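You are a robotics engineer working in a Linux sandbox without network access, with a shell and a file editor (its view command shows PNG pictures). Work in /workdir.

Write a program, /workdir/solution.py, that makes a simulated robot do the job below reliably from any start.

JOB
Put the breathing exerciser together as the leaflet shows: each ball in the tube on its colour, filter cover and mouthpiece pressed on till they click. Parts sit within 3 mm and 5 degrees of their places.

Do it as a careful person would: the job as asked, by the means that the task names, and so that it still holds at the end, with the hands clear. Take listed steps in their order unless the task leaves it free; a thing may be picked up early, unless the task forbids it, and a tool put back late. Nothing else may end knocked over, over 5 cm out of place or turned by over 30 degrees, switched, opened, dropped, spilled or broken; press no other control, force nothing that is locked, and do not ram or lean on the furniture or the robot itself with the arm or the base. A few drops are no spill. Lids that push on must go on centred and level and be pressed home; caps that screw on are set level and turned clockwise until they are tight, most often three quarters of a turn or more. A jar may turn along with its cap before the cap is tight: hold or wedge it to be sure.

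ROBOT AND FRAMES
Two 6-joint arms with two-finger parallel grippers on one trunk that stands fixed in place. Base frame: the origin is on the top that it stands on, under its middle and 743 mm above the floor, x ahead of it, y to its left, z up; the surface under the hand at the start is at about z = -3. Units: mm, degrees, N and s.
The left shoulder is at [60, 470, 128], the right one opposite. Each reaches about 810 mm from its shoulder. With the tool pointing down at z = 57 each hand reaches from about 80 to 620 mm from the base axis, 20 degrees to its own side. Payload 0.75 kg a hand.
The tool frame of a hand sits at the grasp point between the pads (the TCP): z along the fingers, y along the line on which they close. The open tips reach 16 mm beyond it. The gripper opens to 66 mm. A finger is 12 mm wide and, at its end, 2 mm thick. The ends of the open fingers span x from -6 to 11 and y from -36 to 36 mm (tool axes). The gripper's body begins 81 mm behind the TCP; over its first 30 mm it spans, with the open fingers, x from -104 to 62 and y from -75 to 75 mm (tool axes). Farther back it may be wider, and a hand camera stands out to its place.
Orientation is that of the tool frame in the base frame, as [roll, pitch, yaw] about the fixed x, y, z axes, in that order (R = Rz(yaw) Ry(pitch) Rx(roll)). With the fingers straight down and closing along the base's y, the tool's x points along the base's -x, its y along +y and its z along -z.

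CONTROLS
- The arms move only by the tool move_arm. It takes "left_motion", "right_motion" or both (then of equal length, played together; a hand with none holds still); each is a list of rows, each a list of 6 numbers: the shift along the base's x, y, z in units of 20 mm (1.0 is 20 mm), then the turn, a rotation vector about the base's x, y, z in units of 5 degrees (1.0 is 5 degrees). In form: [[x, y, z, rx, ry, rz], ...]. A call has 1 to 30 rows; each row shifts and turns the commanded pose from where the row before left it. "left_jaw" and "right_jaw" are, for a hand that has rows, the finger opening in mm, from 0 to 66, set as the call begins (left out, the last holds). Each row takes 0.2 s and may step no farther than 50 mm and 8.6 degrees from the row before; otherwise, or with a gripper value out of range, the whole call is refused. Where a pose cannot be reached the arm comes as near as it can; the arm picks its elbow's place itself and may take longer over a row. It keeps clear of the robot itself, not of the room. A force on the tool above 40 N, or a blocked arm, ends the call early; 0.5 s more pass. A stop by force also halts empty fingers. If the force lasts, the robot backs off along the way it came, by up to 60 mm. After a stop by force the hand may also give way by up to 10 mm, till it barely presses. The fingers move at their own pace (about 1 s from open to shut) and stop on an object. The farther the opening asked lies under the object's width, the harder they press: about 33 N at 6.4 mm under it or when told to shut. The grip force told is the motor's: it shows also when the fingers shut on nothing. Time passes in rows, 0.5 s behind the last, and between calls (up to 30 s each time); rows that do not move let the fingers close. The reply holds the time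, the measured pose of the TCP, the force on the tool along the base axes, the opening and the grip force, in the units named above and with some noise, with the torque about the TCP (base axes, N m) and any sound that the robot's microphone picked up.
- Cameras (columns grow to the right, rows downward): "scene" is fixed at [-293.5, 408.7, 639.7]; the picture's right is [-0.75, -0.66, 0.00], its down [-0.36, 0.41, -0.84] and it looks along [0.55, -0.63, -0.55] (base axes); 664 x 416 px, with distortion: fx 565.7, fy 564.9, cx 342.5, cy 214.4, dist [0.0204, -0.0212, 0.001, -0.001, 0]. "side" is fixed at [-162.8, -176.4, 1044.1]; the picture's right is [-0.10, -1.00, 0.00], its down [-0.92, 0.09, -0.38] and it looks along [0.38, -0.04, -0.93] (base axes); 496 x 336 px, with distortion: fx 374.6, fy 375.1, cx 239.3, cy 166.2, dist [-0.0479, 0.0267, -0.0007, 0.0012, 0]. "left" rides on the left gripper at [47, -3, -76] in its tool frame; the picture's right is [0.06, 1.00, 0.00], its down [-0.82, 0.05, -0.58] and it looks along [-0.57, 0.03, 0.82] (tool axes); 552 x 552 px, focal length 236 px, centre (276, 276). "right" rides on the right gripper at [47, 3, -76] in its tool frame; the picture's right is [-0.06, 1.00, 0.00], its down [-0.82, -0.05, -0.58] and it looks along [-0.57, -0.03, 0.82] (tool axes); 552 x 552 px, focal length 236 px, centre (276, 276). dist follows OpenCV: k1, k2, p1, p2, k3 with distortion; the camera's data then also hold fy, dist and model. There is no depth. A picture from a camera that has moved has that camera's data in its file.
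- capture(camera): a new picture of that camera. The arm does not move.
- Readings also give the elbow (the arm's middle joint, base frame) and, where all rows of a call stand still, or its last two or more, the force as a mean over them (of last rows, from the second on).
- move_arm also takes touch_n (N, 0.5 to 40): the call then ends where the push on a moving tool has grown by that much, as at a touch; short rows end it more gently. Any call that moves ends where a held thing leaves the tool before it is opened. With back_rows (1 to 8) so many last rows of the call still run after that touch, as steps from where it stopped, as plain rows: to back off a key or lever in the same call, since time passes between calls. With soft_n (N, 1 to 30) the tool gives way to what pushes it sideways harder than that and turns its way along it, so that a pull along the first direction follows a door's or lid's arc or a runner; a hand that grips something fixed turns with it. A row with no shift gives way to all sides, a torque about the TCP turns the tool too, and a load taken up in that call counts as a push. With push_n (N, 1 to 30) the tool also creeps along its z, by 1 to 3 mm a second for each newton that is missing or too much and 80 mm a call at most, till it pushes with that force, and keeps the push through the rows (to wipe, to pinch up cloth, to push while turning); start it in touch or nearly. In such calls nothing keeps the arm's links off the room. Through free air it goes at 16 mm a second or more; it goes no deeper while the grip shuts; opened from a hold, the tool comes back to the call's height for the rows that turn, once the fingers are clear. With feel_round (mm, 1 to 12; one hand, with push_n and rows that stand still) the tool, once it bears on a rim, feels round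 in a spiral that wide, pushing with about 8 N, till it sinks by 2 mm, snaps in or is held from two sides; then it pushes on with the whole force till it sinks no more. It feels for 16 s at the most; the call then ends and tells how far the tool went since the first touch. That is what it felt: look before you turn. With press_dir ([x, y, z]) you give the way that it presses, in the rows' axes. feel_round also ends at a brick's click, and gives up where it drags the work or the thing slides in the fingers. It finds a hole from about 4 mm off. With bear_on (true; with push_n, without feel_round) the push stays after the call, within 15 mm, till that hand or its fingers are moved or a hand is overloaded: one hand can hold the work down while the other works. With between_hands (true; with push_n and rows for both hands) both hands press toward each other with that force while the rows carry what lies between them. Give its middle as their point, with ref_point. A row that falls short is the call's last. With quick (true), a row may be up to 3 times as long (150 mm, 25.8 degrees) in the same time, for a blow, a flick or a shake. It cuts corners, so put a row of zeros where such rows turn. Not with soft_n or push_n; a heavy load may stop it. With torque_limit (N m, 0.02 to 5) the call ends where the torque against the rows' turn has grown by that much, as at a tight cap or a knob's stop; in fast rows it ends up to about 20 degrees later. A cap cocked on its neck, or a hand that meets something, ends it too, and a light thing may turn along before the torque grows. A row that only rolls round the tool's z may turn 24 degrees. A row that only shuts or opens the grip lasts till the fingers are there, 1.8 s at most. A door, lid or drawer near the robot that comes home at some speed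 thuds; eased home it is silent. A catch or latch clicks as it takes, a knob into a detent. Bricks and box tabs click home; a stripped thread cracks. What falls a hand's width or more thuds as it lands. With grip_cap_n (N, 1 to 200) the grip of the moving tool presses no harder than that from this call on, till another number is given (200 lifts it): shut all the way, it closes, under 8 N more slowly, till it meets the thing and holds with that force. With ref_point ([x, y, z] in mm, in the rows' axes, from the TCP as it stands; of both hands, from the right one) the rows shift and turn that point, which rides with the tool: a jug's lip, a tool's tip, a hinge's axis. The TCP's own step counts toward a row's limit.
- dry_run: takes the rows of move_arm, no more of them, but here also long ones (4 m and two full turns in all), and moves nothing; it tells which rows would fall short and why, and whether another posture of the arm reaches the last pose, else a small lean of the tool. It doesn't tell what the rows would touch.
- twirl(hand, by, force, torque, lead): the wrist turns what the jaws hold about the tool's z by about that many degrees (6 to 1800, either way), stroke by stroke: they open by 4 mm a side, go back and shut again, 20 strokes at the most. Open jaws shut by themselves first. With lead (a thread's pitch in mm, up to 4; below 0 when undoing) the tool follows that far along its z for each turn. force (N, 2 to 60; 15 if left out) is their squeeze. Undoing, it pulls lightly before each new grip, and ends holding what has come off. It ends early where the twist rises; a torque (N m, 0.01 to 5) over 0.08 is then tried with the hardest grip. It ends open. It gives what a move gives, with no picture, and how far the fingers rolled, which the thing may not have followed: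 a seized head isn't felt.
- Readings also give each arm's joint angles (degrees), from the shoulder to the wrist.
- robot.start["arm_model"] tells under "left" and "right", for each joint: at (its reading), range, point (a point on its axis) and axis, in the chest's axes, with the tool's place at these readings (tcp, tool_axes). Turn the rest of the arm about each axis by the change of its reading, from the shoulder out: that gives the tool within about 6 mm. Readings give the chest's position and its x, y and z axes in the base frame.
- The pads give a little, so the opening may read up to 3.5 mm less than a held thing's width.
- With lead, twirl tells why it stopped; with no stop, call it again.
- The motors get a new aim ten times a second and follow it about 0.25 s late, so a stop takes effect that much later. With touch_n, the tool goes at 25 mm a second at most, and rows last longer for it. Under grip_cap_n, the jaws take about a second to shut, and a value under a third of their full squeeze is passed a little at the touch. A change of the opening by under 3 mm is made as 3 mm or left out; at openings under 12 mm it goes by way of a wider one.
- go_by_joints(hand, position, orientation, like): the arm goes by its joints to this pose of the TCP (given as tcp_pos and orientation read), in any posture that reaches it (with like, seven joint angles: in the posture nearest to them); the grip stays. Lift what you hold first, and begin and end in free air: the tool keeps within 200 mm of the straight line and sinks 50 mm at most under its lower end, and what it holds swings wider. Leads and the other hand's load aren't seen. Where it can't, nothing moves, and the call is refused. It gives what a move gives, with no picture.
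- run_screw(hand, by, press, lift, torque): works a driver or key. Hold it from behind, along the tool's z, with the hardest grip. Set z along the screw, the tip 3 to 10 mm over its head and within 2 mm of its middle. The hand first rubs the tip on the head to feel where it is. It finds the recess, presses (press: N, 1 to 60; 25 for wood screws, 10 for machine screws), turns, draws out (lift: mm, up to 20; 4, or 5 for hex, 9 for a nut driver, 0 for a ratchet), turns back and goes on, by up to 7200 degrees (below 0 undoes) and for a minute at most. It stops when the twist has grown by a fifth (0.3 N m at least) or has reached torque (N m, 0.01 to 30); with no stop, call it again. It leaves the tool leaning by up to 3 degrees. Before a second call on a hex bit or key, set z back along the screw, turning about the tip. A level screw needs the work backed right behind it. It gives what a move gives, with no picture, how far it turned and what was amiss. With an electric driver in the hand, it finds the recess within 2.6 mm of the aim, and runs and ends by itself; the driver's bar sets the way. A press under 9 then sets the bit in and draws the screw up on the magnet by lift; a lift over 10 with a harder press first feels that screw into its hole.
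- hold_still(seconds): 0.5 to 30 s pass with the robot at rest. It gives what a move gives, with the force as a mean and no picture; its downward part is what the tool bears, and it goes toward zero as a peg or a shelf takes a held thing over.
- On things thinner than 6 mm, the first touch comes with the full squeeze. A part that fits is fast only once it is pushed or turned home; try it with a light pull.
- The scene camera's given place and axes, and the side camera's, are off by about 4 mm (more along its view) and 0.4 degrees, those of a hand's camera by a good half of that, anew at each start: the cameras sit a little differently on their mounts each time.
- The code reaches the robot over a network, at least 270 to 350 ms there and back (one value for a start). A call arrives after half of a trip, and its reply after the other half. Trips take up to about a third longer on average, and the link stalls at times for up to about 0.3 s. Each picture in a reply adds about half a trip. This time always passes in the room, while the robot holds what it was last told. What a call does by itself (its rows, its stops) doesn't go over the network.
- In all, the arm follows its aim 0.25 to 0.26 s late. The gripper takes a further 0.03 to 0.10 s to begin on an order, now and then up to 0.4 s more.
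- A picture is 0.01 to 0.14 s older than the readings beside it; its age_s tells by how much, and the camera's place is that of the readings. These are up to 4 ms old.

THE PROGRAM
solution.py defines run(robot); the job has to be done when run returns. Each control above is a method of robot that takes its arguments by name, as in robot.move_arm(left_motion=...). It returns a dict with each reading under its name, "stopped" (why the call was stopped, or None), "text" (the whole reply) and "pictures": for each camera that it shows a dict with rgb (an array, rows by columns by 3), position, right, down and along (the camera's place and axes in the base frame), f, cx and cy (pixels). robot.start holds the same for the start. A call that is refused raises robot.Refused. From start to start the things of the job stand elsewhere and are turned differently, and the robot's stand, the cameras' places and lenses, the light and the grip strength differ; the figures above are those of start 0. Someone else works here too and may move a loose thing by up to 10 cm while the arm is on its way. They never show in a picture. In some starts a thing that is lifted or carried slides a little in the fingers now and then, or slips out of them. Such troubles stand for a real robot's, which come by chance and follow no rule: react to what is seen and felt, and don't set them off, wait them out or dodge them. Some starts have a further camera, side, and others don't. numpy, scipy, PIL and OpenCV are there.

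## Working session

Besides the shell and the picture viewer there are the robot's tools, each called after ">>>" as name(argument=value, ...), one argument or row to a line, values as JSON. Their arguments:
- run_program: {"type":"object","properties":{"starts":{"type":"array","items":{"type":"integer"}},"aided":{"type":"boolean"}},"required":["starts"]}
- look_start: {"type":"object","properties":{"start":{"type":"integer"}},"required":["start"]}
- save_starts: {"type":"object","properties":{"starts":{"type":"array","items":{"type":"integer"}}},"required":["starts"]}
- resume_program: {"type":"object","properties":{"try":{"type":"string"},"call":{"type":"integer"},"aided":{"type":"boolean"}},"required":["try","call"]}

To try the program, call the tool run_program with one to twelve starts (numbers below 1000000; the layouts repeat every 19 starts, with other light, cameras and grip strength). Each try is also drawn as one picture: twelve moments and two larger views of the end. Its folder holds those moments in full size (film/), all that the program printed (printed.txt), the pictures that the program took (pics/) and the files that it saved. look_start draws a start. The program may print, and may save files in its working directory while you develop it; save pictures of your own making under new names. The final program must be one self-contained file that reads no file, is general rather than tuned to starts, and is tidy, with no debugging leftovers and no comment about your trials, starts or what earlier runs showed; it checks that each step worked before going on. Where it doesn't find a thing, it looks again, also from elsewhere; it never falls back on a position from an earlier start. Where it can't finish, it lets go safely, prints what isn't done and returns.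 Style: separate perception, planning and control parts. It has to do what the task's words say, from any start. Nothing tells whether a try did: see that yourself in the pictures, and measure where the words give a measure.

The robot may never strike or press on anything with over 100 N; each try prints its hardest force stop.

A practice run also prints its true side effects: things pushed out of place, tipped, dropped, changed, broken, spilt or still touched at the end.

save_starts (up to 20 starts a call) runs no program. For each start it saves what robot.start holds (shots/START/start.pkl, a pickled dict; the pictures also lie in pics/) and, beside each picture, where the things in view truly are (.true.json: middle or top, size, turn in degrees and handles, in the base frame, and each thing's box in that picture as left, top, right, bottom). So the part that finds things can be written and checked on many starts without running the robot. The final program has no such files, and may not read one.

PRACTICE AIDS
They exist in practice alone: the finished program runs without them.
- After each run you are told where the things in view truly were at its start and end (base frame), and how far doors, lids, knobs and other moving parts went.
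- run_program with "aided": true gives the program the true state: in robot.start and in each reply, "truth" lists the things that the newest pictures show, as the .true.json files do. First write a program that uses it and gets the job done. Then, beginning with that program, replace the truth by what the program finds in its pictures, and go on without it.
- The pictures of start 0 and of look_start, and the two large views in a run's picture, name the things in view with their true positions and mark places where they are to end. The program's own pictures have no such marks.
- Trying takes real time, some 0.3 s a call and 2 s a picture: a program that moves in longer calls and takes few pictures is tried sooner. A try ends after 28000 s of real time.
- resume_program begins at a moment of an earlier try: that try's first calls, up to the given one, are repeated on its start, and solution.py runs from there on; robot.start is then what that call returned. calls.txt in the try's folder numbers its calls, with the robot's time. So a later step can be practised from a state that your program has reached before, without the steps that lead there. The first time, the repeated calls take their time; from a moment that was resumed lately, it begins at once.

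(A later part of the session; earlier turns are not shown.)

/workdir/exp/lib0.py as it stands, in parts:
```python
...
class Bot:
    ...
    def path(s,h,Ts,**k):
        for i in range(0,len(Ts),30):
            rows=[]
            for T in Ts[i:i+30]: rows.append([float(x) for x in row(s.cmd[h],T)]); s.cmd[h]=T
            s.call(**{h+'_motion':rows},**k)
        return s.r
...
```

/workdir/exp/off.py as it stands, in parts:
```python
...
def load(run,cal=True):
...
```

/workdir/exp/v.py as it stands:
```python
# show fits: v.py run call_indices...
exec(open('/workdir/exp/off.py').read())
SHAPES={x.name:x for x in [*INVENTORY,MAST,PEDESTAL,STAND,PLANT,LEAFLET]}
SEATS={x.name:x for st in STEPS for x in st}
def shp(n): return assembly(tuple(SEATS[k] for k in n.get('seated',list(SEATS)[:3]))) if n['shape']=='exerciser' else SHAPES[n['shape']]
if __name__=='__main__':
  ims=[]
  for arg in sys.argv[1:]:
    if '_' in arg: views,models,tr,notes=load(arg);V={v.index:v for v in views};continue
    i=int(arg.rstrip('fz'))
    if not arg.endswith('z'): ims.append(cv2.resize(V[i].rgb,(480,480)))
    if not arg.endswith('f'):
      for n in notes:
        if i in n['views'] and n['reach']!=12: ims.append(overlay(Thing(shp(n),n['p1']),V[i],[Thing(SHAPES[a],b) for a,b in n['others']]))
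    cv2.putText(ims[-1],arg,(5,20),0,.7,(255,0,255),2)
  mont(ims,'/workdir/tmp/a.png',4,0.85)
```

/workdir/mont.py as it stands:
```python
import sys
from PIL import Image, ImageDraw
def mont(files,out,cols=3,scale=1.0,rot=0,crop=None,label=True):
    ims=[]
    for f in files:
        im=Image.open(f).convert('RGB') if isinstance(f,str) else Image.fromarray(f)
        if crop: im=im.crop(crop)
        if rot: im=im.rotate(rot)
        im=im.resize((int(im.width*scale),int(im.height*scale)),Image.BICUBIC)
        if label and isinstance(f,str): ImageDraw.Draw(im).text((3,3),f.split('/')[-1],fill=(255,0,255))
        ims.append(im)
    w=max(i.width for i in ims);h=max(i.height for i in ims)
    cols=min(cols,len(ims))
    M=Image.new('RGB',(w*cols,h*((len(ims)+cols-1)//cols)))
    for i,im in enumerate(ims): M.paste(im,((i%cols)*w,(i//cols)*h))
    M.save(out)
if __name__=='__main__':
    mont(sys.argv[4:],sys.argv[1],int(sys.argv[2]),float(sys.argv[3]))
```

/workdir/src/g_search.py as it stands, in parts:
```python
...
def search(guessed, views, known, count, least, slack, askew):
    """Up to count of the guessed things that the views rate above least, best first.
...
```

```bash
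cd /workdir && grep -n "PICK\|PUSH\|SETBACK\|SHUFFLE" runs/031_start9502/dev.txt | cut -c1-200
```

```text
2:[ 46    90] SHUFFLE [ 153.2 -215.9   13. ]
3:[ 46    90] PICK base right cost 0.6 [310.4 -96.6  12.6] -> [ 153.2 -215.9   13. ] tilt 0 0 held [18.7 -8.  32. ]
30:[ 83   173] SHUFFLED
31:[ 83   173] PICK tube right cost 0.3 [244.7  32.   50.7] -> [ 146.9 -199.2   61.3] tilt 11 10 held [18.5 -0.  91.7]
54:[116   227]   PUSH tube on green True short 0.7 [-0.6 -1. ] 11
60:[120   232] PICK tube right cost 0.9 [475.5   0.1  50.6] -> [ 141.6 -243.3   60.2] tilt 20 20 held [25.9  0.  69.1]
86:[154   279]   PUSH tube on yellow True short 0.1 [-0.4 -0.2] 12
93:[159   300] PICK tube left cost 0.7 [345.6 197.   50.7] -> [170. -40.  50.] tilt 10 10 held [18.5  0.  91.7]
110:[183   337] PICK tube right cost 0.4 [170. -40.  50.] -> [ 136.  -289.9   60.4] tilt 0 0 held [ 3.7  0.  93. ]
132:[211   373]   PUSH tube on red True short 0.6 [-0.5 -0.9] 9
138:[215   378] PICK green ball right cost 2.1 [367.6  49.3   9.6] -> [ 146.6 -200.5  118.6] tilt 10 0 held [ 5.5  0.  20.4]
156:[240   415] PICK yellow ball left cost 3.4 [622.3 269.8   9.7] -> [ 141.3 -245.3  118.5] tilt 10 50 held [ 5.5  0.  20.4]
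179:[266   462] PICK red ball left cost 6.5 [367.2 348.3  10.1] -> [ 134.6 -290.4  118.8] tilt 0 70 held [ 3.7 -0.  20.6]
200:[291   502] PICK bridge right cost 0.8 [ 321.5 -470.1   11.2] -> [ 141.  -245.2  111.8] tilt 0 0 held [ 3.7  0.  28. ]
255:[323   546]   PUSH bridge True short 0.2 [-0.   1.6] 9
278:[349   580] PICK filter right cost 1.9 [ 537.6 -311.    12.8] -> [ 154.8 -138.2   23.1] tilt 20 20 held [-3.3  0.  31.3]
305:[383   625]   PUSH filter False short 33.5 [0.1 3. ] 13
325:[408   652]   PUSH filter False short 33.4 [0.6 0.4] 14
343:[427   674]   PUSH filter False short 33.7 [-0.3  0.5] 12
359:[446   695]   PUSH filter False short 32.9 [-0.4  1.6] 11
371:[462   712]   PUSH filter False short 34.6 [-0.5 -2.7] 8
384:[476   728]   PUSH filter False short 33.6 [-2.   1.1] 8
401:[495   748]   PUSH filter False short 32.8 [-1.7 -1.3] 12
421:[516   773]   PUSH filter False short 32.3 [ 0.5 -0.6] 13
439:[534   793]   PUSH filter False short 34.3 [-1.4 -1.1] 11
456:[553   815]   PUSH filter False short 33.9 [0.3 1.9] 9
471:[571   835]   PUSH filter False short 33.4 [-0.9 -1.3] 11
472:[571   835] SETBACK the filter doesn't go home
487:[593   870] PICK filter right cost 1.7 [ 350. -400.   12.] -> [ 152.4 -140.1   23.5] tilt 20 20 held [-3.3  0.  31.3]
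512:[631   922]   PUSH filter False short 33.1 [ 0.1 -0.1] 11
530:[648   941]   PUSH filter False short 33.4 [-0.5 -0.5] 11
549:[667   962]   PUSH filter False short 34.3 [-0.1 -0.9] 12
563:[683   979]   PUSH filter False short 33.7 [-0.2  1.8] 8
578:[699   997]   PUSH filter False short 32.9 [-0.8  0.2] 10
594:[716  1013]   PUSH filter True short 2.3 [-1.6 -0.7] 10
607:[730  1035] PICK filter cover right cost 1.7 [ 390.  -273.4   24.2] -> [ 151.8 -140.6   33.8] tilt 20 20 held [-2.8  0.  25.9]
633:[763  1077]   PUSH filter cover True short 1.5 [-0.   0.7] 14
654:[784  1113] PICK mouthpiece right cost 110.6 [ 603.2 -332.3   13.6] -> [ 410.  -340.    13.5] tilt 7 7 held [-20.9   0.    4.7]
680:[808  1156] PICK mouthpiece right cost 3.2 [ 410.  -340.    13.5] -> [ 151.9 -140.5   65.1] tilt 53 40 held [-12.4   0.   28.2]
720:[839  1200]   PUSH mouthpiece True short 4.3 [0.  0.1] 12
```

```bash
cd /workdir && cat src/j_control.py
```

```text
# ======================================================================================
# Control
# ======================================================================================

class Setback(Exception):
    """A step didn't go as planned."""


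class NoWay(Setback):
    """The arm can't get to a pose, and hasn't moved."""


def tool_reading(reply, hand):
    angles = Rotation.from_euler("xyz", reply[hand + "_orientation"], degrees=True)
    return make_pose(angles.as_matrix(), reply[hand + "_tcp_pos"])


class Arm:
    """Moves one arm, making up for the friction and sag of its joints."""

    ROW_UNITS = np.array([20.0] * 3 + [5 * DEG] * 3)
    # How far the command leads each joint to bear the arm, and how much more to move it:
    # a constant part, and a part for each 100 mm of the hand's lever about that joint.
    SAG = DEG * np.array([(0, 0.3, 0, 0, 0, 0), (0, 0.28, 0.16, 0.44, 0.29, 0)])
    FRICTION = DEG * np.array([(0.14, 0.04, 0.2, 0.13, 0.15, 0.13), (0, 0.15, 0.07, 0, 0, 0)])
    LEAD_AT_REST = DEG * np.array([0, -0.72, -0.44, 0, 0, 0])
    # N mm for a radian.
    STIFFNESS = 1e3 * np.array([43, 265, 227, 78, 55, 10.4])

    def __init__(self, robot, hand):
        self.robot, self.hand, self.reply = robot, hand, robot.start
        reading = tool_reading(robot.start, hand)
        self.model = ArmModel(hand, inverse(reading) @ picture_pose(robot.start["pictures"][hand]))
        self.ideal = ArmModel(hand)
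        self.joints, self.trim = nominal_joints(hand, reading), np.zeros(6)
        self.command = self.joints + self.LEAD_AT_REST
        self.held = None
        self.clicked = False

    @property
    def tool(self):
        return self.model.tool(self.joints)

    @property
    def gap(self):
        return self.reply[self.hand + "_finger_gap"]

    @property
    def force(self):
        return np.array(self.reply[self.hand + "_wrist_force"])

    @property
    def squeezes(self):
        return self.reply[self.hand + "_grasp_force"] > 3

    @property
    def grips(self):
        """Whether the held part is still between the fingers."""
        return (-4.5 < self.gap - self.held.hold.width < 7
                and "left the tool" not in str(self.reply["stopped"]))

    def height_over(self, target):
        return Thing(self.held.shape, self.tool @ self.held.pose).lowest - target.lowest

    def look(self):
        picture = self.robot.capture(camera=self.hand)["pictures"][self.hand]
        view = View(picture, self.model, self.gap)
        self.joints = view.joints
        return view

    def send(self, commands, **options):
        """Plays joint commands, each in as few rows as it needs."""
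        if not np.isfinite(commands).all():
            raise NoWay("the arm can't reach there")
        commands = np.vstack([self.legal_rows(*pair)
                              for pair in itertools.pairwise([self.command, *commands])])
        for first in range(0, len(commands), 30):
            chunk = commands[first:first + 30]
            poses = self.ideal.tool(np.vstack([self.command, chunk]))
            rows = step_between(poses[:-1], poses[1:]) / self.ROW_UNITS
            try:
                self.reply = self.robot.move_arm(**{self.hand + "_motion": rows.round(6).tolist()},
                                                 **options)
            except self.robot.Refused as refusal:
                raise Setback(f"a move was refused: {refusal}") from refusal
            self.command = chunk[-1]
            self.check_reply()

    def check_reply(self):
        self.joints = nominal_joints(self.hand, tool_reading(self.reply, self.hand))
        self.clicked |= any(sound in str(self.reply.get("heard")) for sound in ("click", "snap"))
        hitch = self.reply["stopped"] or ("out of reach" in self.reply["text"] and "it fell short")
        if hitch:
            self.command = self.joints + self.leads(self.joints)[0]
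        if self.held and not self.grips:
            name, self.held = self.held.shape.name, None
            raise Setback(f"the {name} slipped out")
        if hitch:
            raise Setback(f"a move ended early: {hitch}")

    def set_gap(self, gap):
        self.send([self.command], **{self.hand + "_jaw": float(gap)})

    def follow(self, path, pace=40.0):
        """Goes through close-set joint positions at up to pace mm a row, easing in and out."""
        start, path = self.joints, np.vstack([self.joints, path])
        poses = self.ideal.tool(path)
        steps = step_between(poses[:-1], poses[1:])
        rows = np.r_[0, np.cumsum(np.maximum(norm(steps[:, :3]) / pace,
                                             norm(steps[:, 3:]) / (7.5 * DEG)))]
        count = int(rows[-1] + 1.0) + (rows[-1] > 2)
        shares = np.ones(count)
        if count > 3:
            shares[[0, -1]] = 0.5
        marks = np.cumsum(shares) / shares.sum() * rows[-1]
        goals = np.array([np.interp(marks, rows, column) for column in path.T]).T
        tension, commands = self.tension(), []
        for goal, move in zip(goals, np.diff(np.vstack([start, goals]), axis=0)):
            tension += (np.sign(move) - tension) * np.minimum(abs(move) / (0.15 * DEG), 1)
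            self.trim *= np.exp(-abs(move).max() / (60 * DEG))
            sag, friction = self.leads(goal)
            commands.append(goal + sag + tension * friction)
        self.send(commands)
        self.learn_trim(self.joints - (goals[-2] if count > 1 else start), tension)

    def swing_through(self, *postures):
        self.follow(np.vstack([joint_line(*pair)
                               for pair in itertools.pairwise([self.joints, *postures])]))

    def go_straight(self, goal, pace=15.0):
        step = step_between(self.tool, goal)
        shares = np.linspace(0, 1, 2 + int(norm(step[:3]) / 10))[1:, None]
        path = self.model.joints(nudge(self.tool, shares * step))
        if joint_margin(path).min() < -9 * DEG or abs(path - self.joints).max() > 90 * DEG:
            raise NoWay("the arm can't reach there")
        self.follow(path, pace)

    def leads(self, joints):
        """The lead at which each joint floats, and how far from that its friction holds it."""
        weight = apply(self.ideal.tool(joints), np.array([(0, 0, -110)]))[0]
        lever = self.ideal.jacobian(joints, weight)[Z] / 100
        return (self.SAG[0] + self.SAG[1] * lever + self.trim,
                self.FRICTION[0] + self.FRICTION[1] * abs(lever))

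    def tension(self):
        """How near each joint is to sliding: -1 backward, 1 forward."""
        sag, friction = self.leads(self.joints)
        return np.clip((self.command - self.joints - sag) / friction, -1, 1)

    def slack(self, direction):
        """How much farther the command must lead each joint for it to move that way."""
        return self.leads(self.joints)[1] * (1 - direction * self.tension())

    def learn_trim(self, moved, driven):
        sag, friction = self.leads(self.joints)
        surplus = self.command - self.joints - sag
        sliding = moved * np.sign(driven) > 0.08 * DEG
        self.trim += surplus - np.where(sliding, friction * np.sign(moved),
                                        np.clip(surplus, -friction, friction))

    def legal_rows(self, start, end):
        step = step_between(self.ideal.tool(start), self.ideal.tool(end))
        count = 1 + int(max(norm(step[:3]) / 49, norm(step[3:]) / (8.5 * DEG)))
        return np.linspace(start, end, count + 1)[1:]

    def inch(self, step, point, direction):
        """Makes a small step with a point of the tool, minding errors along direction least.

        It prefers the joints that needn't turn back through their friction.
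        """
        weights = np.diag([1, 1, 1] + [0.7 / DEG] * 3)
        weights[:3, :3] -= 0.6 * np.outer(direction, direction)
        effect = weights @ self.model.jacobian(self.joints, (self.tool @ shift(*point))[:3, 3])
        signs = np.array([[1], [-1]])
        lever, slack = norm(effect.T), self.slack(signs)
        effort = lever * (0.03 + 0.1 * np.sqrt(slack * lever))
        moves = nnls(np.vstack([np.hstack([effect, -effect]), np.diag(effort.ravel())]),
                     np.r_[weights @ step, np.zeros(12)])[0].reshape(2, 6)
        drive = (signs * (moves + np.minimum(0.6 * slack, 3 * moves))).sum(0)
        self.send([self.command + drive])
        return drive

    def home_in(self, goal, point, direction, tolerance):
        """Brings a point of the tool to its goal along a direction, in ever smaller steps."""
        for attempt in range(20):
            error = step_between(self.tool @ shift(*point), goal @ shift(*point))
            ahead = error[:3] @ direction
            aside = np.hypot(norm(error[:3] - ahead * direction), 0.4 * norm(error[3:]) / DEG)
            if abs(ahead) < 0.5 + tolerance and aside < tolerance:
                return
            keep = 0 if ahead < 3 * tolerance and aside < 2 * tolerance else 0.35 * ahead
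            error[:3] -= direction * max(keep, min(ahead - 0.5, aside - tolerance), 0)
            before = self.joints
            drive = self.inch(error, point, direction)
            if norm(self.force) > 22:
                self.ease()
                raise Setback("the hand met something")
            self.learn_trim(self.joints - before, drive)
            tolerance += 0.1 * (attempt > 3)

    def sink(self, goal, point, force):
        """Lowers a point of the tool to its goal and a little beyond, or until it bears a force."""
        start = self.tool[Z, 3]
        for _ in range(30):
            error = step_between(self.tool @ shift(*point), goal @ shift(*point))
            if error[Z] > 4:
                return
            sunk = start - self.tool[Z, 3]
            error *= 0.8 if sunk < 5 else 0.3
            error[Z] = -1.5 if sunk < 5 else -2.5
            self.inch(error, point, -UP)
            if self.force[Z] > force or norm(self.force) > 25:
                return

    def press(self, point, force):
        """Adds a downward force through a point and sheds side force, by the joints' springiness.

        The call lingers, since a click between two calls isn't heard.
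        """
        torques = np.r_[0.3 * self.force[:2], -force] @ self.model.jacobian(self.joints, point)[:3]
        self.send([self.command + torques / self.STIFFNESS] * 6)

    def press_until_click(self, point, travel):
        """Presses ever harder until something clicks or the hand has sunk by travel mm."""
        floor = self.tool[Z, 3] - travel
        for _ in range(16):
            if self.clicked or norm(self.force) > 32 or self.tool[Z, 3] < floor:
                break
            self.press(point, 3.5)
        self.ease()

    def ease(self):
        """Stops pressing."""
        self.send([self.joints + self.leads(self.joints)[0]])
```

```bash
cd /workdir && for d in runs/02[5-9]_* runs/03*; do echo -n "$(basename $d): "; for n in "tube" "bridge" "filter [TF]" "filter cover" mouthpiece; do echo -n "$(grep -c "PUSH $n" $d/dev.txt) "; done; echo; done | column -c 160; sed -n 278,345p runs/031_start9502/dev.txt | cut -c1-190
```

```text
[349   580] PICK filter right cost 1.9 [ 537.6 -311.    12.8] -> [ 154.8 -138.2   23.1] tilt 20 20 held [-3.3  0.  31.3]
[350   585]   travel right [ 517.9 -290.3   87.5] err [-0.7 -2.8  1.5 -0.1 -0.1 -0.4] 0.0s
[351   586]   gap 39.0 38.9 0.2
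[352   586]   fit filter  [ 535.7 -311.8   13.3] d [-1.9 -0.9  0.5] [-0. -0.  0.] 1.00
[354   588]   fit filter  [ 535.7 -312.2   13.3] d [ 0.  -0.3  0. ] [0. 0. 0.] 1.00
[357   592]   home_in 3 [-1.2  0.7  1.1  0.1  0.1 -0.1]
[358   594]   gap 15 22.4 33.0
[360   596]   fit filter held [ 535.8 -313.5   41.1] d [ 0.9 -0.6 -0.3] [-0.   0.1 -0. ] 1.00
[361   601]   travel right [ 159.8 -131.2   76. ] err [-0.9 -1.3 -1.4 -0.2  0.3  0.2] 0.1s
[362   601]   fit filter held [ 153.8 -138.7   55.9] d [0.3 0.4 0.4] [ 0.3 -0.2  0. ] 1.00
[362   601]   fit filter held [ 154.  -138.3   55.7] d [0.6 0.7 0.2] [ 2.2 -1.6  0. ] 0.99
[362   601]   fit exerciser  [ 153.1 -217.7   60.4] d [-0.1 -1.  -0.5] [ 0.2  0.1 -0. ] 0.81
[364   603]   fit filter held [ 154.4 -138.1   47.7] d [-0.  -0.   0.2] [ 0.2 -0.1 -0. ] 0.79
[364   603]   fit filter held [ 154.9 -137.5   47.5] d [ 0.4  0.6 -0. ] [ 3.7 -2.8 -0. ] 0.80
[370   610]   home_in 6 [ 0.3 -0.4 -1.  -0.1 -0.3  0.2]
[371   611]     sink/press 0 [ 155.  -138.6   25.2] F [1.2 2.1 0.1] gap 22.4
[372   612]     sink/press 0 [ 154.7 -137.2   24.7] F [-0.1 -0.3  0.9] gap 22.4
[373   613]     sink/press 0 [ 154.7 -137.7   24.3] F [0.5 0.5 0.5] gap 22.4
[374   614]     sink/press 0 [ 154.6 -138.3   23.1] F [0.7 0.2 1.8] gap 22.4
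[375   616]     sink/press 0 [ 154.2 -139.3   21.4] F [0.6 1.1 2.5] gap 22.4
[376   617]     sink/press 0 [ 154.5 -138.9   19.8] F [1.3 0.9 2.7] gap 22.4
[377   618]     sink/press 0 [ 154.5 -138.8   17.8] F [ 1.1 -0.6  1.3] gap 22.4
[378   619]     sink/press 0 [ 154.7 -138.6   15.2] F [-0.5  0.4  2.9] gap 22.4
[379   620]     sink/press 0 [ 154.4 -138.7   12.7] F [ 0.6 -0.1  2.6] gap 22.4
[380   621]     sink/press 0 [ 154.4 -138.7   12.4] F [ 1.  -1.4  9. ] gap 22.4
[382   622]   fit filter held [ 153.7 -138.6   26.2] d [-0.4 -0.3  1.9] [ 0.4 -0.5 -0. ] 0.73
[382   622]   fit filter held [ 154.  -138.6   28.4] d [-0.1 -0.4  4. ] [ 4.1 -2.9  0. ] 0.94
[383   625]   PUSH filter False short 33.5 [0.1 3. ] 13
[384   626]   travel right [ 160.2 -131.    70.3] err [-0.5 -0.1  1.3 -0.   0.2  0. ] 0.0s
[385   626]   fit filter held [ 153.9 -138.    53. ] d [ 0.5  0.8 -4.5] [-0.3  0.  -0. ] 1.00
[385   626]   fit exerciser  [ 152.8 -216.8   60.3] d [-0.3  0.9 -0.1] [ 0.1 -0.1  0. ] 0.82
[387   628]   fit filter held [ 154.8 -138.1   46.1] d [ 0.   0.  -0.5] [-0.1  0.1  0. ] 1.00
[387   628]   fit filter held [ 154.6 -138.3   46.1] d [-0.2 -0.2 -0.5] [-1.5  1.1  0. ] 1.00
[394   636]   home_in 7 [ 0.1 -0.4 -0.5  0.2  0.1 -0. ]
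[395   637]     sink/press 0 [ 154.4 -136.7   26.8] F [-0.9 -3.1 -1.4] gap 22.4
[396   638]     sink/press 0 [ 154.5 -136.8   26.8] F [-1.5 -1.2  0.4] gap 22.4
[397   640]     sink/press 0 [ 154.5 -137.2   25.7] F [-0.5  0.4  1.5] gap 22.4
[398   640]     sink/press 0 [ 154.3 -137.7   24.2] F [ 1.1 -0.8  1.2] gap 22.4
[399   642]     sink/press 0 [ 153.7 -138.6   22.7] F [0.1 0.2 2.7] gap 22.4
[400   643]     sink/press 0 [ 153.7 -138.5   22.6] F [ 0.9 -0.2  5.2] gap 22.4
[401   644]     sink/press 0 [ 155.7 -136.8   20.1] F [1.  2.7 3.1] gap 22.4
[402   645]     sink/press 0 [ 155.4 -137.1   17. ] F [0.1 2.  3.2] gap 22.4
[403   646]     sink/press 0 [ 155.3 -137.1   14.7] F [1.1 2.5 2.5] gap 22.4
[404   647]     sink/press 0 [ 155.1 -137.2   13. ] F [1.1 1.6 2.2] gap 22.4
[405   648]     sink/press 0 [ 155.2 -137.2   12.9] F [2.3 1.2 9.4] gap 22.4
[407   649]   fit filter held [ 154.6 -137.3   26.8] d [-0.4 -0.3  2.4] [ 0.1 -0.2 -0. ] 0.86
[407   649]   fit filter held [ 154.7 -137.1   27.1] d [-0.3 -0.2  2.8] [ 0.9 -0.7 -0. ] 0.90
[408   652]   PUSH filter False short 33.4 [0.6 0.4] 14
[409   653]   travel right [ 160.7 -130.6   72.9] err [-0.5  0.2  1.2  0.1 -0.1  0.3] 0.0s
[410   653]   fit filter held [ 154.9 -137.    56.2] d [ 0.3  0.3 -1.7] [0.  0.1 0. ] 0.99
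[410   653]   fit exerciser  [ 152.5 -217.3   60.4] d [-0.3 -0.5  0.1] [0.  0.  0.1] 0.81
[412   656]   fit filter held [ 154.9 -137.9   47.2] d [ 0.  -0.  -0.1] [ 0.1 -0.   0. ] 1.00
[412   656]   fit filter held [ 155.1 -137.6   47.1] d [ 0.2  0.2 -0.2] [ 1.4 -1.   0. ] 1.00
[415   659]   home_in 3 [ 0.3 -0.4 -0.1 -0.1  0.  -0.1]
[416   660]     sink/press 0 [ 154.8 -138.4   25.5] F [ 1.1 -0.5  1.1] gap 22.4
[417   661]     sink/press 0 [ 155.  -137.8   23.8] F [0.5 1.  1.9] gap 22.4
[418   662]     sink/press 0 [ 154.7 -138.2   22.1] F [0.2 0.  2.8] gap 22.4
[419   664]     sink/press 0 [ 154.8 -137.9   21.4] F [0.8 2.7 4.8] gap 22.4
[420   665]     sink/press 0 [ 155.1 -137.2   20.3] F [1.2 2.9 4.5] gap 22.4
[421   666]     sink/press 0 [ 154.8 -138.5   15.3] F [-0.6  1.1  1.4] gap 22.4
[422   667]     sink/press 0 [ 154.5 -138.7   14.2] F [0.4 1.3 2.6] gap 22.4
[423   668]     sink/press 0 [ 154.5 -138.6   13.5] F [-0.9 -0.4  8.3] gap 22.4
[424   670]     sink/press 3 [ 154.3 -138.7   13.2] F [-0.3  0.9 13.9] gap 22.4
[426   671]   fit filter held [ 153.7 -138.5   27. ] d [-0.3 -0.2  2.1] [ 0.1 -0.1 -0. ] 0.86
[426   671]   fit filter held [ 153.9 -138.2   27.2] d [-0.1  0.1  2.3] [ 1.7 -1.4 -0. ] 0.84
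[427   674]   PUSH filter False short 33.7 [-0.3  0.5] 12
[428   675]   travel right [ 158.8 -130.2   72.7] err [ 0.5 -0.3 -0.1 -0.1  0.3 -0.1] 0.0s
[429   675]   fit filter held [ 153.7 -137.4   54.1] d [ 0.3  0.3 -2.4] [-0.   0.1  0. ] 1.00bash: column: command not found
```

```bash
cd /workdir && grep -n "Seat(\|class Seat" -A3 src/*.py | head -60; cat > exp/t_push.py <<'E'
import re,glob,os,numpy as np
H={'tube':100,'bridge':22,'filter':24,'filter cover':None,'mouthpiece':None}
def v(s): return np.array(s.split(),float)
for d in sorted(glob.glob('/workdir/runs/02[5-9]_*')+glob.glob('/workdir/runs/03*')):
    if d[-13:] in('030_start9510','030_start9514','030_start9502'): continue
    L=open(d+'/dev.txt').read().splitlines();zs=[];fits=[]
    for l in L:
        if 'home_in' in l: zs=[];fits=[]
        m=re.search(r'sink/press \S+ \[(.*?)\] F \[(.*?)\]',l)
        if m: zs.append((v(m[1])[2],v(m[2])[2]));fits=[]
        m=re.search(r'fit .* held \[(.*?)\] d \[(.*?)\] \[(.*?)\] (\S+)',l)
        if m: fits.append((v(m[2])[2],m[4]))
        m=re.search(r'PUSH (.*?) (True|False) short (\S+)',l)
        if m and zs and (m[2]=='False' or (float(m[3])>2 and m[1][:4] in('tube',) or m[1]=='filter')):
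            print(os.path.basename(d),l[:5],m[1][:12],m[2],m[3],f'z0 {zs[0][0]:.1f} zend {zs[-1][0]:.1f} F {zs[-1][1]:.0f}',*[f'{a}:{b}' for a,b in fits])
E
python exp/t_push.py | grep -v "filter True" ; python exp/t_push.py | grep "filter True" | awk '{printf "%s ", $5}'
```

```text
src/c_shapes.py:223:class Seat:
src/c_shapes.py-224-    """A part's place on the base.
src/c_shapes.py-225-
src/c_shapes.py-226-    The part engages over the last depth mm, and is let go drop mm above its place. One that
--
src/c_shapes.py:240:    [Seat(f"tube on {colour}", TUBE, (*at, PLATE), 14) for colour, at in TUBE_SOCKETS.items()],
src/c_shapes.py:241:    [Seat(f"{colour} ball", BALLS[colour], (*at, PLATE), 0, drop=98)
src/c_shapes.py-242-     for colour, at in TUBE_SOCKETS.items()],
src/c_shapes.py:243:    [Seat("bridge", BRIDGE, (*TUBE_SOCKETS["yellow"], PLATE + TUBE.height - COLLAR_DEPTH),
src/c_shapes.py-244-          COLLAR_DEPTH)],
src/c_shapes.py:245:    [Seat("filter", FILTER, (*FILTER_SOCKET, PLATE), 14)],
src/c_shapes.py:246:    [Seat("filter cover", COVER, (*FILTER_SOCKET, PLATE), 24, ledge=COVER_SHOULDER)],
src/c_shapes.py:247:    [Seat("mouthpiece", MOUTHPIECE, (*FILTER_SOCKET, PLATE + COVER_SHOULDER), 16, ledge=6)],
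src/c_shapes.py-248-]
src/c_shapes.py-249-
src/c_shapes.py-250-
025_start22 [105  tube on red False 31.0 z0 28.2 zend 28.2 F 12 -0.6:0.82
025_start22 [133  tube on red True 5.3 z0 29.0 zend 14.0 F 11 -0.2:0.86
025_start24 [411  mouthpiece False 37.7 z0 57.2 zend 53.5 F 9 0.0:0.86
025_start26 [481  filter False 33.2 z0 26.7 zend 22.4 F 10 -0.1:0.98
025_start33 [186  tube on yell True 3.7 z0 25.5 zend 12.0 F 11 0.0:0.89
025_start44 [223  tube on yell False 30.2 z0 25.1 zend 23.8 F 8 -0.1:0.64 -2.6:0.64
025_start44 [246  tube on yell False 40.4 z0 26.1 zend 23.5 F 12 0.3:0.63 1.1:0.63
025_start44 [270  tube on yell False 31.2 z0 27.1 zend 23.8 F 10 0.0:0.69 -0.5:0.58
025_start44 [290  tube on yell False 30.6 z0 25.2 zend 24.0 F 8 -0.0:0.63 -1.8:0.59
025_start44 [309  tube on yell False 33.0 z0 25.2 zend 23.1 F 8 0.1:0.64
025_start44 [330  tube on yell False 30.8 z0 27.0 zend 23.4 F 9 0.2:0.60 -0.8:0.56
025_start44 [356  tube on yell False 32.7 z0 27.6 zend 24.0 F 8 -0.1:0.66 -0.4:0.63
025_start44 [369  tube on yell False 34.1 z0 27.3 zend 23.8 F 8 0.1:0.63 -1.4:0.56
025_start44 [381  tube on yell False 35.0 z0 25.4 zend 24.2 F 9 0.0:0.65 -0.4:0.60
025_start44 [402  tube on yell False 34.3 z0 27.5 zend 24.1 F 10 0.0:0.65 -2.0:0.59
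026_start1916 [187  tube on yell True 2.9 z0 26.4 zend 11.4 F 12 0.1:0.65
026_start82 [412  filter False 34.5 z0 24.9 zend 21.7 F 9 -0.8:0.70 2.3:0.75
027_start5701 [507  mouthpiece False 34.7 z0 56.2 zend 53.9 F 8 0.1:0.86
027_start5705 [458  filter False 34.8 z0 22.5 zend 22.6 F 8 -0.2:0.85 -2.4:0.86
027_start5708 [365  filter False 34.6 z0 27.7 zend 12.1 F 11 0.2:0.83 7.4:1.00
027_start5708 [423  filter False 35.1 z0 26.7 zend 12.1 F 8 -0.9:0.91 7.6:1.00
027_start5708 [470  filter False 31.9 z0 25.8 zend 24.9 F 9 1.1:0.69 -0.0:0.78
027_start5709 [214  tube on yell True 2.8 z0 25.8 zend 12.7 F 8 0.2:0.70
027_start5714 [386  filter False 31.1 z0 24.6 zend 11.7 F 16 1.9:0.90
-0.4 0.0 -0.1 0.8 1.4 0.1 0.9 0.0 1.1 -1.6 2.1 1.8 -0.3 0.9 0.4 -0.3 2.5 0.1 -0.4 4.0 -2.8 2.8 -2.8 Traceback (most recent call last):
  File "/workdir/exp/t_push.py", line 6, in <module>
    L=open(d+'/dev.txt').read().splitlines();zs=[];fits=[]
      ~~~~^^^^^^^^^^^^^^
FileNotFoundError: [Errno 2] No such file or directory: '/workdir/runs/028_start5701/dev.txt'
Traceback (most recent call last):
  File "/workdir/exp/t_push.py", line 6, in <module>
    L=open(d+'/dev.txt').read().splitlines();zs=[];fits=[]
      ~~~~^^^^^^^^^^^^^^
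FileNotFoundError: [Errno 2] No such file or directory: '/workdir/runs/028_start5701/dev.txt'
```

```bash
cd /workdir && sed -i "s|    L=open(d+'/dev.txt')|    if not os.path.exists(d+'/dev.txt'): continue\n    L=open(d+'/dev.txt')|" exp/t_push.py && python exp/t_push.py | grep  "^029\|^03\|filter True"; sed -n 150,222p src/c_shapes.py
```

```text
025_start22 [485  filter True -0.4 z0 26.1 zend 11.9 F 14 0.0:0.86 -0.6:0.86
025_start24 [325  filter True 0.0 z0 26.2 zend 11.3 F 13 0.3:0.96 0.9:0.97
025_start25 [433  filter True -0.1 z0 25.5 zend 10.9 F 14 0.1:0.90 0.4:0.91
025_start26 [497  filter True 0.8 z0 25.0 zend 12.1 F 12 -0.2:1.00
025_start33 [383  filter True 1.4 z0 24.5 zend 12.4 F 13 -0.5:0.94 4.3:0.91
025_start35 [583  filter True 0.1 z0 26.1 zend 12.2 F 11 -0.1:0.91 0.3:0.93
025_start36 [390  filter True 0.9 z0 27.6 zend 12.4 F 8 0.6:0.79 6.3:0.67
025_start37 [408  filter True 0.0 z0 25.3 zend 11.2 F 9 -0.1:0.94 -0.4:0.97
025_start3800 [357  filter True 1.1 z0 24.3 zend 11.1 F 13 0.1:0.92 4.0:0.80
025_start44 [647  filter True -1.6 z0 27.5 zend 12.0 F 11 0.3:0.79 -1.2:0.88
026_start1916 [346  filter True 2.1 z0 28.2 zend 13.1 F 12 0.8:0.90 3.4:0.96
026_start35 [349  filter True 1.8 z0 25.6 zend 12.3 F 3 0.3:0.94
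026_start3800 [336  filter True -0.3 z0 26.1 zend 10.9 F 12 0.2:0.96 0.7:0.97
026_start45 [357  filter True 0.9 z0 23.7 zend 10.9 F 8 0.5:0.90 -0.0:0.87
026_start80 [333  filter True 0.4 z0 24.2 zend 14.1 F 8 -1.7:0.87 4.7:0.91
026_start82 [437  filter True -0.3 z0 27.5 zend 10.3 F 14 0.2:0.79 0.9:0.83
027_start5701 [379  filter True 2.5 z0 25.7 zend 12.2 F 10 -0.1:0.90 0.0:0.89
027_start5702 [393  filter True 0.1 z0 28.3 zend 12.0 F 9 -0.1:0.97
027_start5705 [483  filter True -0.4 z0 25.3 zend 9.6 F 9 -0.9:0.95 0.4:0.87
027_start5708 [487  filter True 4.0 z0 26.8 zend 14.7 F 3 0.6:0.82
027_start5709 [401  filter True -2.8 z0 25.9 zend 10.7 F 13 -0.0:0.79 -1.9:0.89
027_start5714 [404  filter True 2.8 z0 25.3 zend 11.4 F 17 1.4:1.00
027_start5717 [380  filter True -2.8 z0 27.9 zend 12.7 F 9 -0.0:0.85 -1.8:0.93
029_start7600 [110  tube on red True 2.1 z0 23.0 zend 12.2 F 8 0.2:0.84
029_start7600 [336  filter True -0.2 z0 25.6 zend 9.7 F 13 0.7:0.88 5.8:0.77
029_start7602 [321  filter True 0.1 z0 24.6 zend 11.1 F 12 0.2:0.95 -1.6:0.98
029_start7603 [344  filter True -0.3 z0 27.8 zend 12.2 F 9 -0.1:0.85
029_start7603 [449  mouthpiece False 34.6 z0 56.6 zend 54.3 F 8 -0.1:0.79
029_start7603 [467  mouthpiece False 34.2 z0 56.5 zend 54.9 F 11 -0.1:0.72
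029_start7603 [483  mouthpiece False 35.5 z0 55.8 zend 55.0 F 8 -0.0:0.77
029_start7603 [498  mouthpiece False 35.0 z0 56.2 zend 56.1 F 8 0.0:0.76
029_start7606 [131  tube on red True 3.5 z0 27.7 zend 11.5 F 11 0.3:0.87
029_start7606 [210  tube on yell False 33.8 z0 27.0 zend 23.7 F 11 -1.2:0.69
029_start7606 [228  tube on yell False 34.8 z0 24.2 zend 24.0 F 8 1.3:0.68 -2.4:0.64
029_start7606 [247  tube on yell False 33.6 z0 25.7 zend 23.8 F 8 -0.1:0.67 -1.9:0.65
029_start7606 [270  tube on yell True 2.2 z0 25.9 zend 11.9 F 9 0.1:0.67 0.2:0.69
029_start7606 [491  filter False 34.1 z0 25.2 zend 11.7 F 9 0.1:0.84 10.6:0.95
029_start7606 [516  filter True 2.9 z0 23.0 zend 13.2 F 18 -0.6:0.93 6.7:0.96
029_start7608 [347  filter True -0.1 z0 26.3 zend 9.6 F 10 0.4:0.89
029_start7608 [457  mouthpiece False 36.9 z0 57.9 zend 55.1 F 8 0.0:0.86
029_start7609 [322  filter True 2.0 z0 27.7 zend 13.0 F 2 0.4:0.79
029_start7609 [428  mouthpiece False 34.1 z0 55.1 zend 54.1 F 8 0.0:0.92
029_start7610 [126  tube on yell True 2.3 z0 25.5 zend 11.9 F 11 -0.7:0.75 -0.9:0.74
029_start7610 [374  filter True 0.7 z0 27.3 zend 12.5 F 15 0.8:0.86 1.6:0.89
029_start7611 [353  filter True -0.4 z0 27.0 zend 12.0 F 12 -0.1:0.87
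029_start7612 [321  filter True 2.3 z0 25.5 zend 13.3 F 1 0.4:0.85 1.3:0.86
029_start7613 [177  tube on yell False 33.7 z0 26.9 zend 16.1 F 21 -3.2:0.80
029_start7613 [383  filter True 0.3 z0 26.0 zend 12.1 F 9 0.6:0.94 1.1:0.91
029_start7616 [114  tube on red True 6.1 z0 26.3 zend 11.8 F 12 0.2:0.89
029_start7616 [350  filter True -0.0 z0 24.4 zend 10.4 F 14 0.6:0.89
029_start7618 [141  tube on yell False 32.7 z0 24.9 zend 24.1 F 8 -0.5:0.69
029_start7618 [161  tube on yell False 33.4 z0 26.4 zend 23.9 F 8 -0.0:0.61
029_start7618 [357  filter True -0.5 z0 26.1 zend 11.7 F 14 0.1:0.85 -1.3:0.89
029_start7618 [448  mouthpiece False 36.8 z0 57.3 zend 54.3 F 8 -0.1:0.85
029_start7618 [468  mouthpiece False 36.6 z0 58.1 zend 54.5 F 8 -0.0:0.88
030_start9501 [236  tube on yell False 21.4 z0 24.7 zend 23.4 F 9 0.3:0.88
030_start9501 [479  filter True 1.2 z0 24.1 zend 13.6 F 14 -1.0:0.92 4.1:0.89
030_start9504 [457  filter True -0.5 z0 25.6 zend 12.2 F 10 0.1:0.89 0.9:0.87
030_start9505 [426  filter True -0.2 z0 27.7 zend 12.1 F 10 0.3:0.84 1.9:0.85
030_start9507 [196  tube on gree True 3.6 z0 27.8 zend 13.6 F 8 0.2:0.79 -7.3:0.63
030_start9507 [238  tube on yell True 5.1 z0 26.9 zend 14.2 F 12 -0.8:0.68 -3.7:0.54
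030_start9507 [475  filter True -0.5 z0 26.5 zend 12.2 F 12 0.2:0.84 0.9:0.83
030_start9507 [552  mouthpiece False 37.9 z0 57.6 zend 54.2 F 8 -0.1:0.70
030_start9512 [421  filter True -0.4 z0 26.6 zend 12.8 F 9 -0.2:0.84 -0.9:0.85
030_start9515 [230  tube on gree True 2.5 z0 26.3 zend 12.0 F 12 0.6:0.75
030_start9515 [461  filter True 0.0 z0 27.4 zend 12.6 F 12 0.4:0.82
030_start9517 [437  filter True -0.0 z0 24.6 zend 11.3 F 14 0.5:0.91 -0.7:0.90
031_start9502 [383  filter False 33.5 z0 25.2 zend 12.4 F 9 1.9:0.73 4.0:0.94
031_start9502 [408  filter False 33.4 z0 26.8 zend 12.9 F 9 2.4:0.86 2.8:0.90
031_start9502 [427  filter False 33.7 z0 25.5 zend 13.2 F 14 2.1:0.86 2.3:0.84
031_start9502 [446  filter False 32.9 z0 24.9 zend 12.7 F 10 2.3:0.88 2.6:0.90
031_start9502 [462  filter False 34.6 z0 25.1 zend 23.1 F 9 1.9:0.96
031_start9502 [476  filter False 33.6 z0 25.4 zend 23.0 F 10 -0.1:1.00
031_start9502 [495  filter False 32.8 z0 23.6 zend 12.5 F 12 1.8:0.81 5.1:0.95
031_start9502 [516  filter False 32.3 z0 25.7 zend 13.0 F 20 2.8:0.97 2.9:0.97
031_start9502 [534  filter False 34.3 z0 25.0 zend 12.8 F 9 -0.9:0.78 4.9:0.95
031_start9502 [553  filter False 33.9 z0 27.3 zend 25.1 F 9 -0.2:0.76 6.6:0.70
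031_start9502 [571  filter False 33.4 z0 25.0 zend 12.6 F 10 3.3:0.97
031_start9502 [631  filter False 33.1 z0 25.4 zend 12.7 F 12 3.7:0.94 3.8:0.97
031_start9502 [648  filter False 33.4 z0 25.6 zend 12.3 F 8 3.8:1.00 4.0:1.00
031_start9502 [667  filter False 34.3 z0 25.0 zend 12.2 F 12 3.9:0.93 4.1:0.92
031_start9502 [683  filter False 33.7 z0 24.7 zend 22.4 F 11 2.9:0.93 3.0:0.90
031_start9502 [699  filter False 32.9 z0 26.1 zend 12.0 F 10 4.4:1.00 4.3:1.00
031_start9502 [716  filter True 2.3 z0 25.1 zend 12.1 F 12 1.5:0.84
031_start9510 [388  filter True 0.5 z0 26.4 zend 11.5 F 11 0.1:0.85
031_start9514 [361  filter True -0.4 z0 26.6 zend 11.6 F 9 -0.3:0.93 -2.4:0.92
        return np.any([solid.contains(points) for solid in self.solids], 0)


@dataclass(eq=False)
class Thing:
    """A shape in a pose. tried lists the ways that the fingers pointed as they went for it."""

    shape: Shape
    pose: np.ndarray
    tried: tuple = field(default=(), kw_only=True)

    @property
    def middle(self):
        return self.pose[:3, 3] + self.pose[:3, Z] * self.shape.height / 2

    @property
    def rest(self):
        """The nearest of the attitudes in which its shape can rest."""
        return max(self.shape.rests, key=lambda rest: -abs(np.arccos(0.999 * rest[Z, Z])
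                                                           - np.arccos(0.999 * self.pose[Z, Z])))

    @property
    def lowest(self):
        return apply(self.pose, self.shape.edges[:, 0])[:, Z].min()

    def distance(self, points):
        return self.shape.distance(apply(inverse(self.pose), points))


PLATE, SOCKET_TOP, COLLAR_DEPTH, COVER_SHOULDER, BOARD_PLATE = 12.0, 26.0, 10.0, 28.0, 8.0
TUBE_SOCKETS = {"red": (-75.0, 8.0), "yellow": (-30.0, 8.0), "green": (15.0, 8.0)}
FILTER_SOCKET = (78.0, 8.0)

BASE = Shape("base",
             [slab("blue", 220, 90, 0, PLATE, 3)]
             + [ring(colour, 14.4, 18, PLATE, SOCKET_TOP, centre=at)
                for colour, at in TUBE_SOCKETS.items()]
             + [ring("white", 12.5, 16, PLATE, 23.7, centre=FILTER_SOCKET)], pitch=2.5)
TUBE = Shape("tube", [ring("clear", 11.5, 13.7, 0, 100)], tilts=(0, 90), pitch=2.0)
BALLS = {colour: Shape(colour + " ball",
                       [Solid(colour, [(10 * np.sin(a).round(6), 10 - 10 * np.cos(a))
                                       for a in np.linspace(0, np.pi, 17)])], pitch=2.0)
         for colour in TUBE_SOCKETS}
BRIDGE = Shape("bridge",
               [slab("blue", 132, 38, COLLAR_DEPTH, 22, 3)]
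               + [ring("blue", 14.5, 18, 0, COLLAR_DEPTH, centre=(x, 0)) for x in (-45, 0, 45)],
               tilts=(0, 90, 180), pitch=2.0)
FILTER = Shape("filter", [ring("dark", 0, 11.8, 0, 24)], tilts=(0, 90))
COVER = Shape("filter cover",
              [Solid("white", [(20.1, 0), (20.1, 26.7), (18.8, COVER_SHOULDER), (5, COVER_SHOULDER),
                               (5, 25), (16.5, 25), (16.5, 0)]),
               ring("white", 4.8, 7.9, COVER_SHOULDER, 44, (0, 0.9, 0, 0))], tilts=(0, 90, 126))
MOUTHPIECE = Shape("mouthpiece", [ring("purple", 8, 14.5, 0, 6, (0, 0, 0, 1.4)),
                                  ring("purple", 8.3, 11.9, 6, 50)], tilts=(93, 0, 180))

BOARD = Shape("drying board",
              [slab("white", 200, 130, 0, BOARD_PLATE, 2.5)]
              + [ring("white", 0, 8, BOARD_PLATE, 22, centre=(x, 32)) for x in (-60, 0, 60)]
              + [ring("white", 5, 8, BOARD_PLATE, 11, centre=(x, -30)) for x in (-60, 0, 60)],
              pitch=3.0)
POT = Shape("pot", [ring("clay", 0, 55, 0, 90)], pitch=5.0)
PLANT = Shape("plant", [ring("green", 0, 100, 0, 260)], pitch=20.0)
LEAFLET_LEAN = 30 * DEG
LEAFLET = Shape("leaflet", [ring("white", 0, 1, 0, 1, core=(209, 149))], pitch=6.0)
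STAND = Shape("leaflet's stand", [ring("white", 0, 1, -240, 1, core=(209, 153))], pitch=40.0)
# An arm's foot, and the berth that the robot gives it.
PEDESTAL = Shape("pedestal", [ring("dark", 0, 1, 0, 2, core=(160, 109), centre=(-50, 0)),
                              ring("dark", 0, 103, 0, 12), ring("dark", 0, 80, 0, 195)], pitch=40.0)
BERTH = Shape("berth", [ring("dark", 0, 115, 32, 93)], pitch=40.0)
MAST = Shape("mast", [ring("dark", 0, 60, 0, 110), ring("dark", 0, 45, 0, 800)], pitch=40.0)


@dataclass(eq=False)
```

```bash
cd /workdir && cat > exp/t_f.py <<'E'
from off import *
run=sys.argv[1];L=pickle.load(open(f'/workdir/runs/{run}/log.pkl','rb'))
for a,b in zip(sys.argv[3::2],sys.argv[4::2]):
  for i in range(int(a),int(b)):
    n,k,r=L[i];h='right' if 'right_motion' in k or k.get('camera')=='right' else 'left'
    t=[t for t in r.get('truth') or [] if t['name']==sys.argv[2]]
    print(i,n,r.get(h+'_tcp_pos'),r.get(h+'_wrist_force'),[(x['centre'],x['tilt']) for x in t] if n=='capture' else '')
E
cd exp; python t_f.py 031_start9502 filter 378 388 404 413 697 702 713 720; python t_f.py 027_start5708 filter 356 369;  cd ..; python exp/v.py 031_start9502 364z 382z 407z 698z
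```

```text
378 move_arm [153.3, -137.2, 50.1] [-0.5, 0.4, 2.9] 
379 move_arm [153.0, -137.2, 47.6] [0.6, -0.1, 2.6] 
380 move_arm [153.0, -137.2, 47.3] [1.0, -1.4, 9.0] 
381 move_arm [152.8, -137.1, 47.3] [0.7, -1.4, 0.8] 
382 capture None None [([145.0, -136.0, 23.0], 1)]
383 move_arm [152.8, -135.4, 76.3] [-0.4, 0.3, -3.3] 
384 move_arm [153.7, -135.9, 77.3] [-2.1, -4.3, -1.1] 
385 capture None None [([144.0, -136.0, 53.0], 6)]
386 move_arm [153.7, -135.5, 70.8] [0.7, 0.3, 1.8] 
387 capture None None [([145.0, -136.0, 46.0], 5)]
404 move_arm [153.9, -135.1, 48.9] [1.1, 1.6, 2.2] 
405 move_arm [154.0, -135.1, 48.8] [2.3, 1.2, 9.4] 
406 move_arm [153.9, -135.0, 48.8] [0.3, 1.7, 1.5] 
407 capture None None [([145.0, -135.0, 25.0], 7)]
408 move_arm [154.1, -135.4, 78.0] [-0.2, 0.3, -3.8] 
409 move_arm [154.2, -135.4, 79.7] [-1.6, -4.5, -0.2] 
410 capture None None [([145.0, -136.0, 56.0], 8)]
411 move_arm [154.2, -135.7, 71.0] [-0.7, 1.5, 2.1] 
412 capture None None [([145.0, -136.0, 47.0], 8)]
697 move_arm [150.8, -139.4, 48.3] [1.5, 1.7, 6.3] 
698 capture None None [([143.0, -138.0, 23.0], 0)]
699 move_arm [150.7, -139.0, 76.1] [-0.7, 0.3, -2.7] 
700 move_arm [151.6, -138.1, 77.8] [-1.8, -5.1, 0.1] 
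701 capture None None [([144.0, -137.0, 53.0], 1)]
713 move_arm [149.3, -139.9, 49.0] [0.6, -0.8, 2.3] 
714 move_arm [149.4, -140.0, 48.4] [0.9, 1.7, 11.7] 
715 move_arm [149.6, -140.2, 48.4] [0.7, 0.0, -1.6] 
716 capture None None [([142.0, -139.0, 23.0], 0)]
717 move_arm [149.6, -140.3, 48.4] [0.3, 1.1, -0.6] 
718 move_arm [149.6, -140.3, 48.4] [-1.0, -0.5, -1.0] 
719 move_arm [162.9, -121.4, 103.3] [0.4, 0.3, -3.4] 
356 move_arm [247.1, 35.4, 54.4] [-2.2, -7.4, 0.3] 
357 move_arm [247.2, 35.8, 52.9] [-1.1, -2.4, 1.4] 
358 move_arm [246.7, 36.0, 49.7] [-1.3, -5.0, 0.3] 
359 move_arm [246.7, 36.2, 47.3] [0.4, 3.4, 2.3] 
360 move_arm [246.5, 36.3, 44.7] [0.1, -0.2, 2.0] 
361 move_arm [246.7, 36.6, 44.2] [-4.4, -12.6, 4.9] 
362 move_arm [246.3, 36.7, 44.1] [-0.9, 0.4, 11.1] 
363 move_arm [246.3, 36.7, 44.2] [3.5, 10.9, 4.0] 
364 capture None None [([247.0, 34.0, 24.0], 1)]
365 move_arm [246.1, 36.7, 75.0] [0.0, -0.2, -3.1] 
366 move_arm [269.7, -17.3, 184.4] [5.5, 11.7, 2.1] 
367 capture None None [([266.0, -27.0, 166.0], 17)]
368 move_arm [209.2, -217.6, 293.7] [1.9, 2.7, 3.9] 
```

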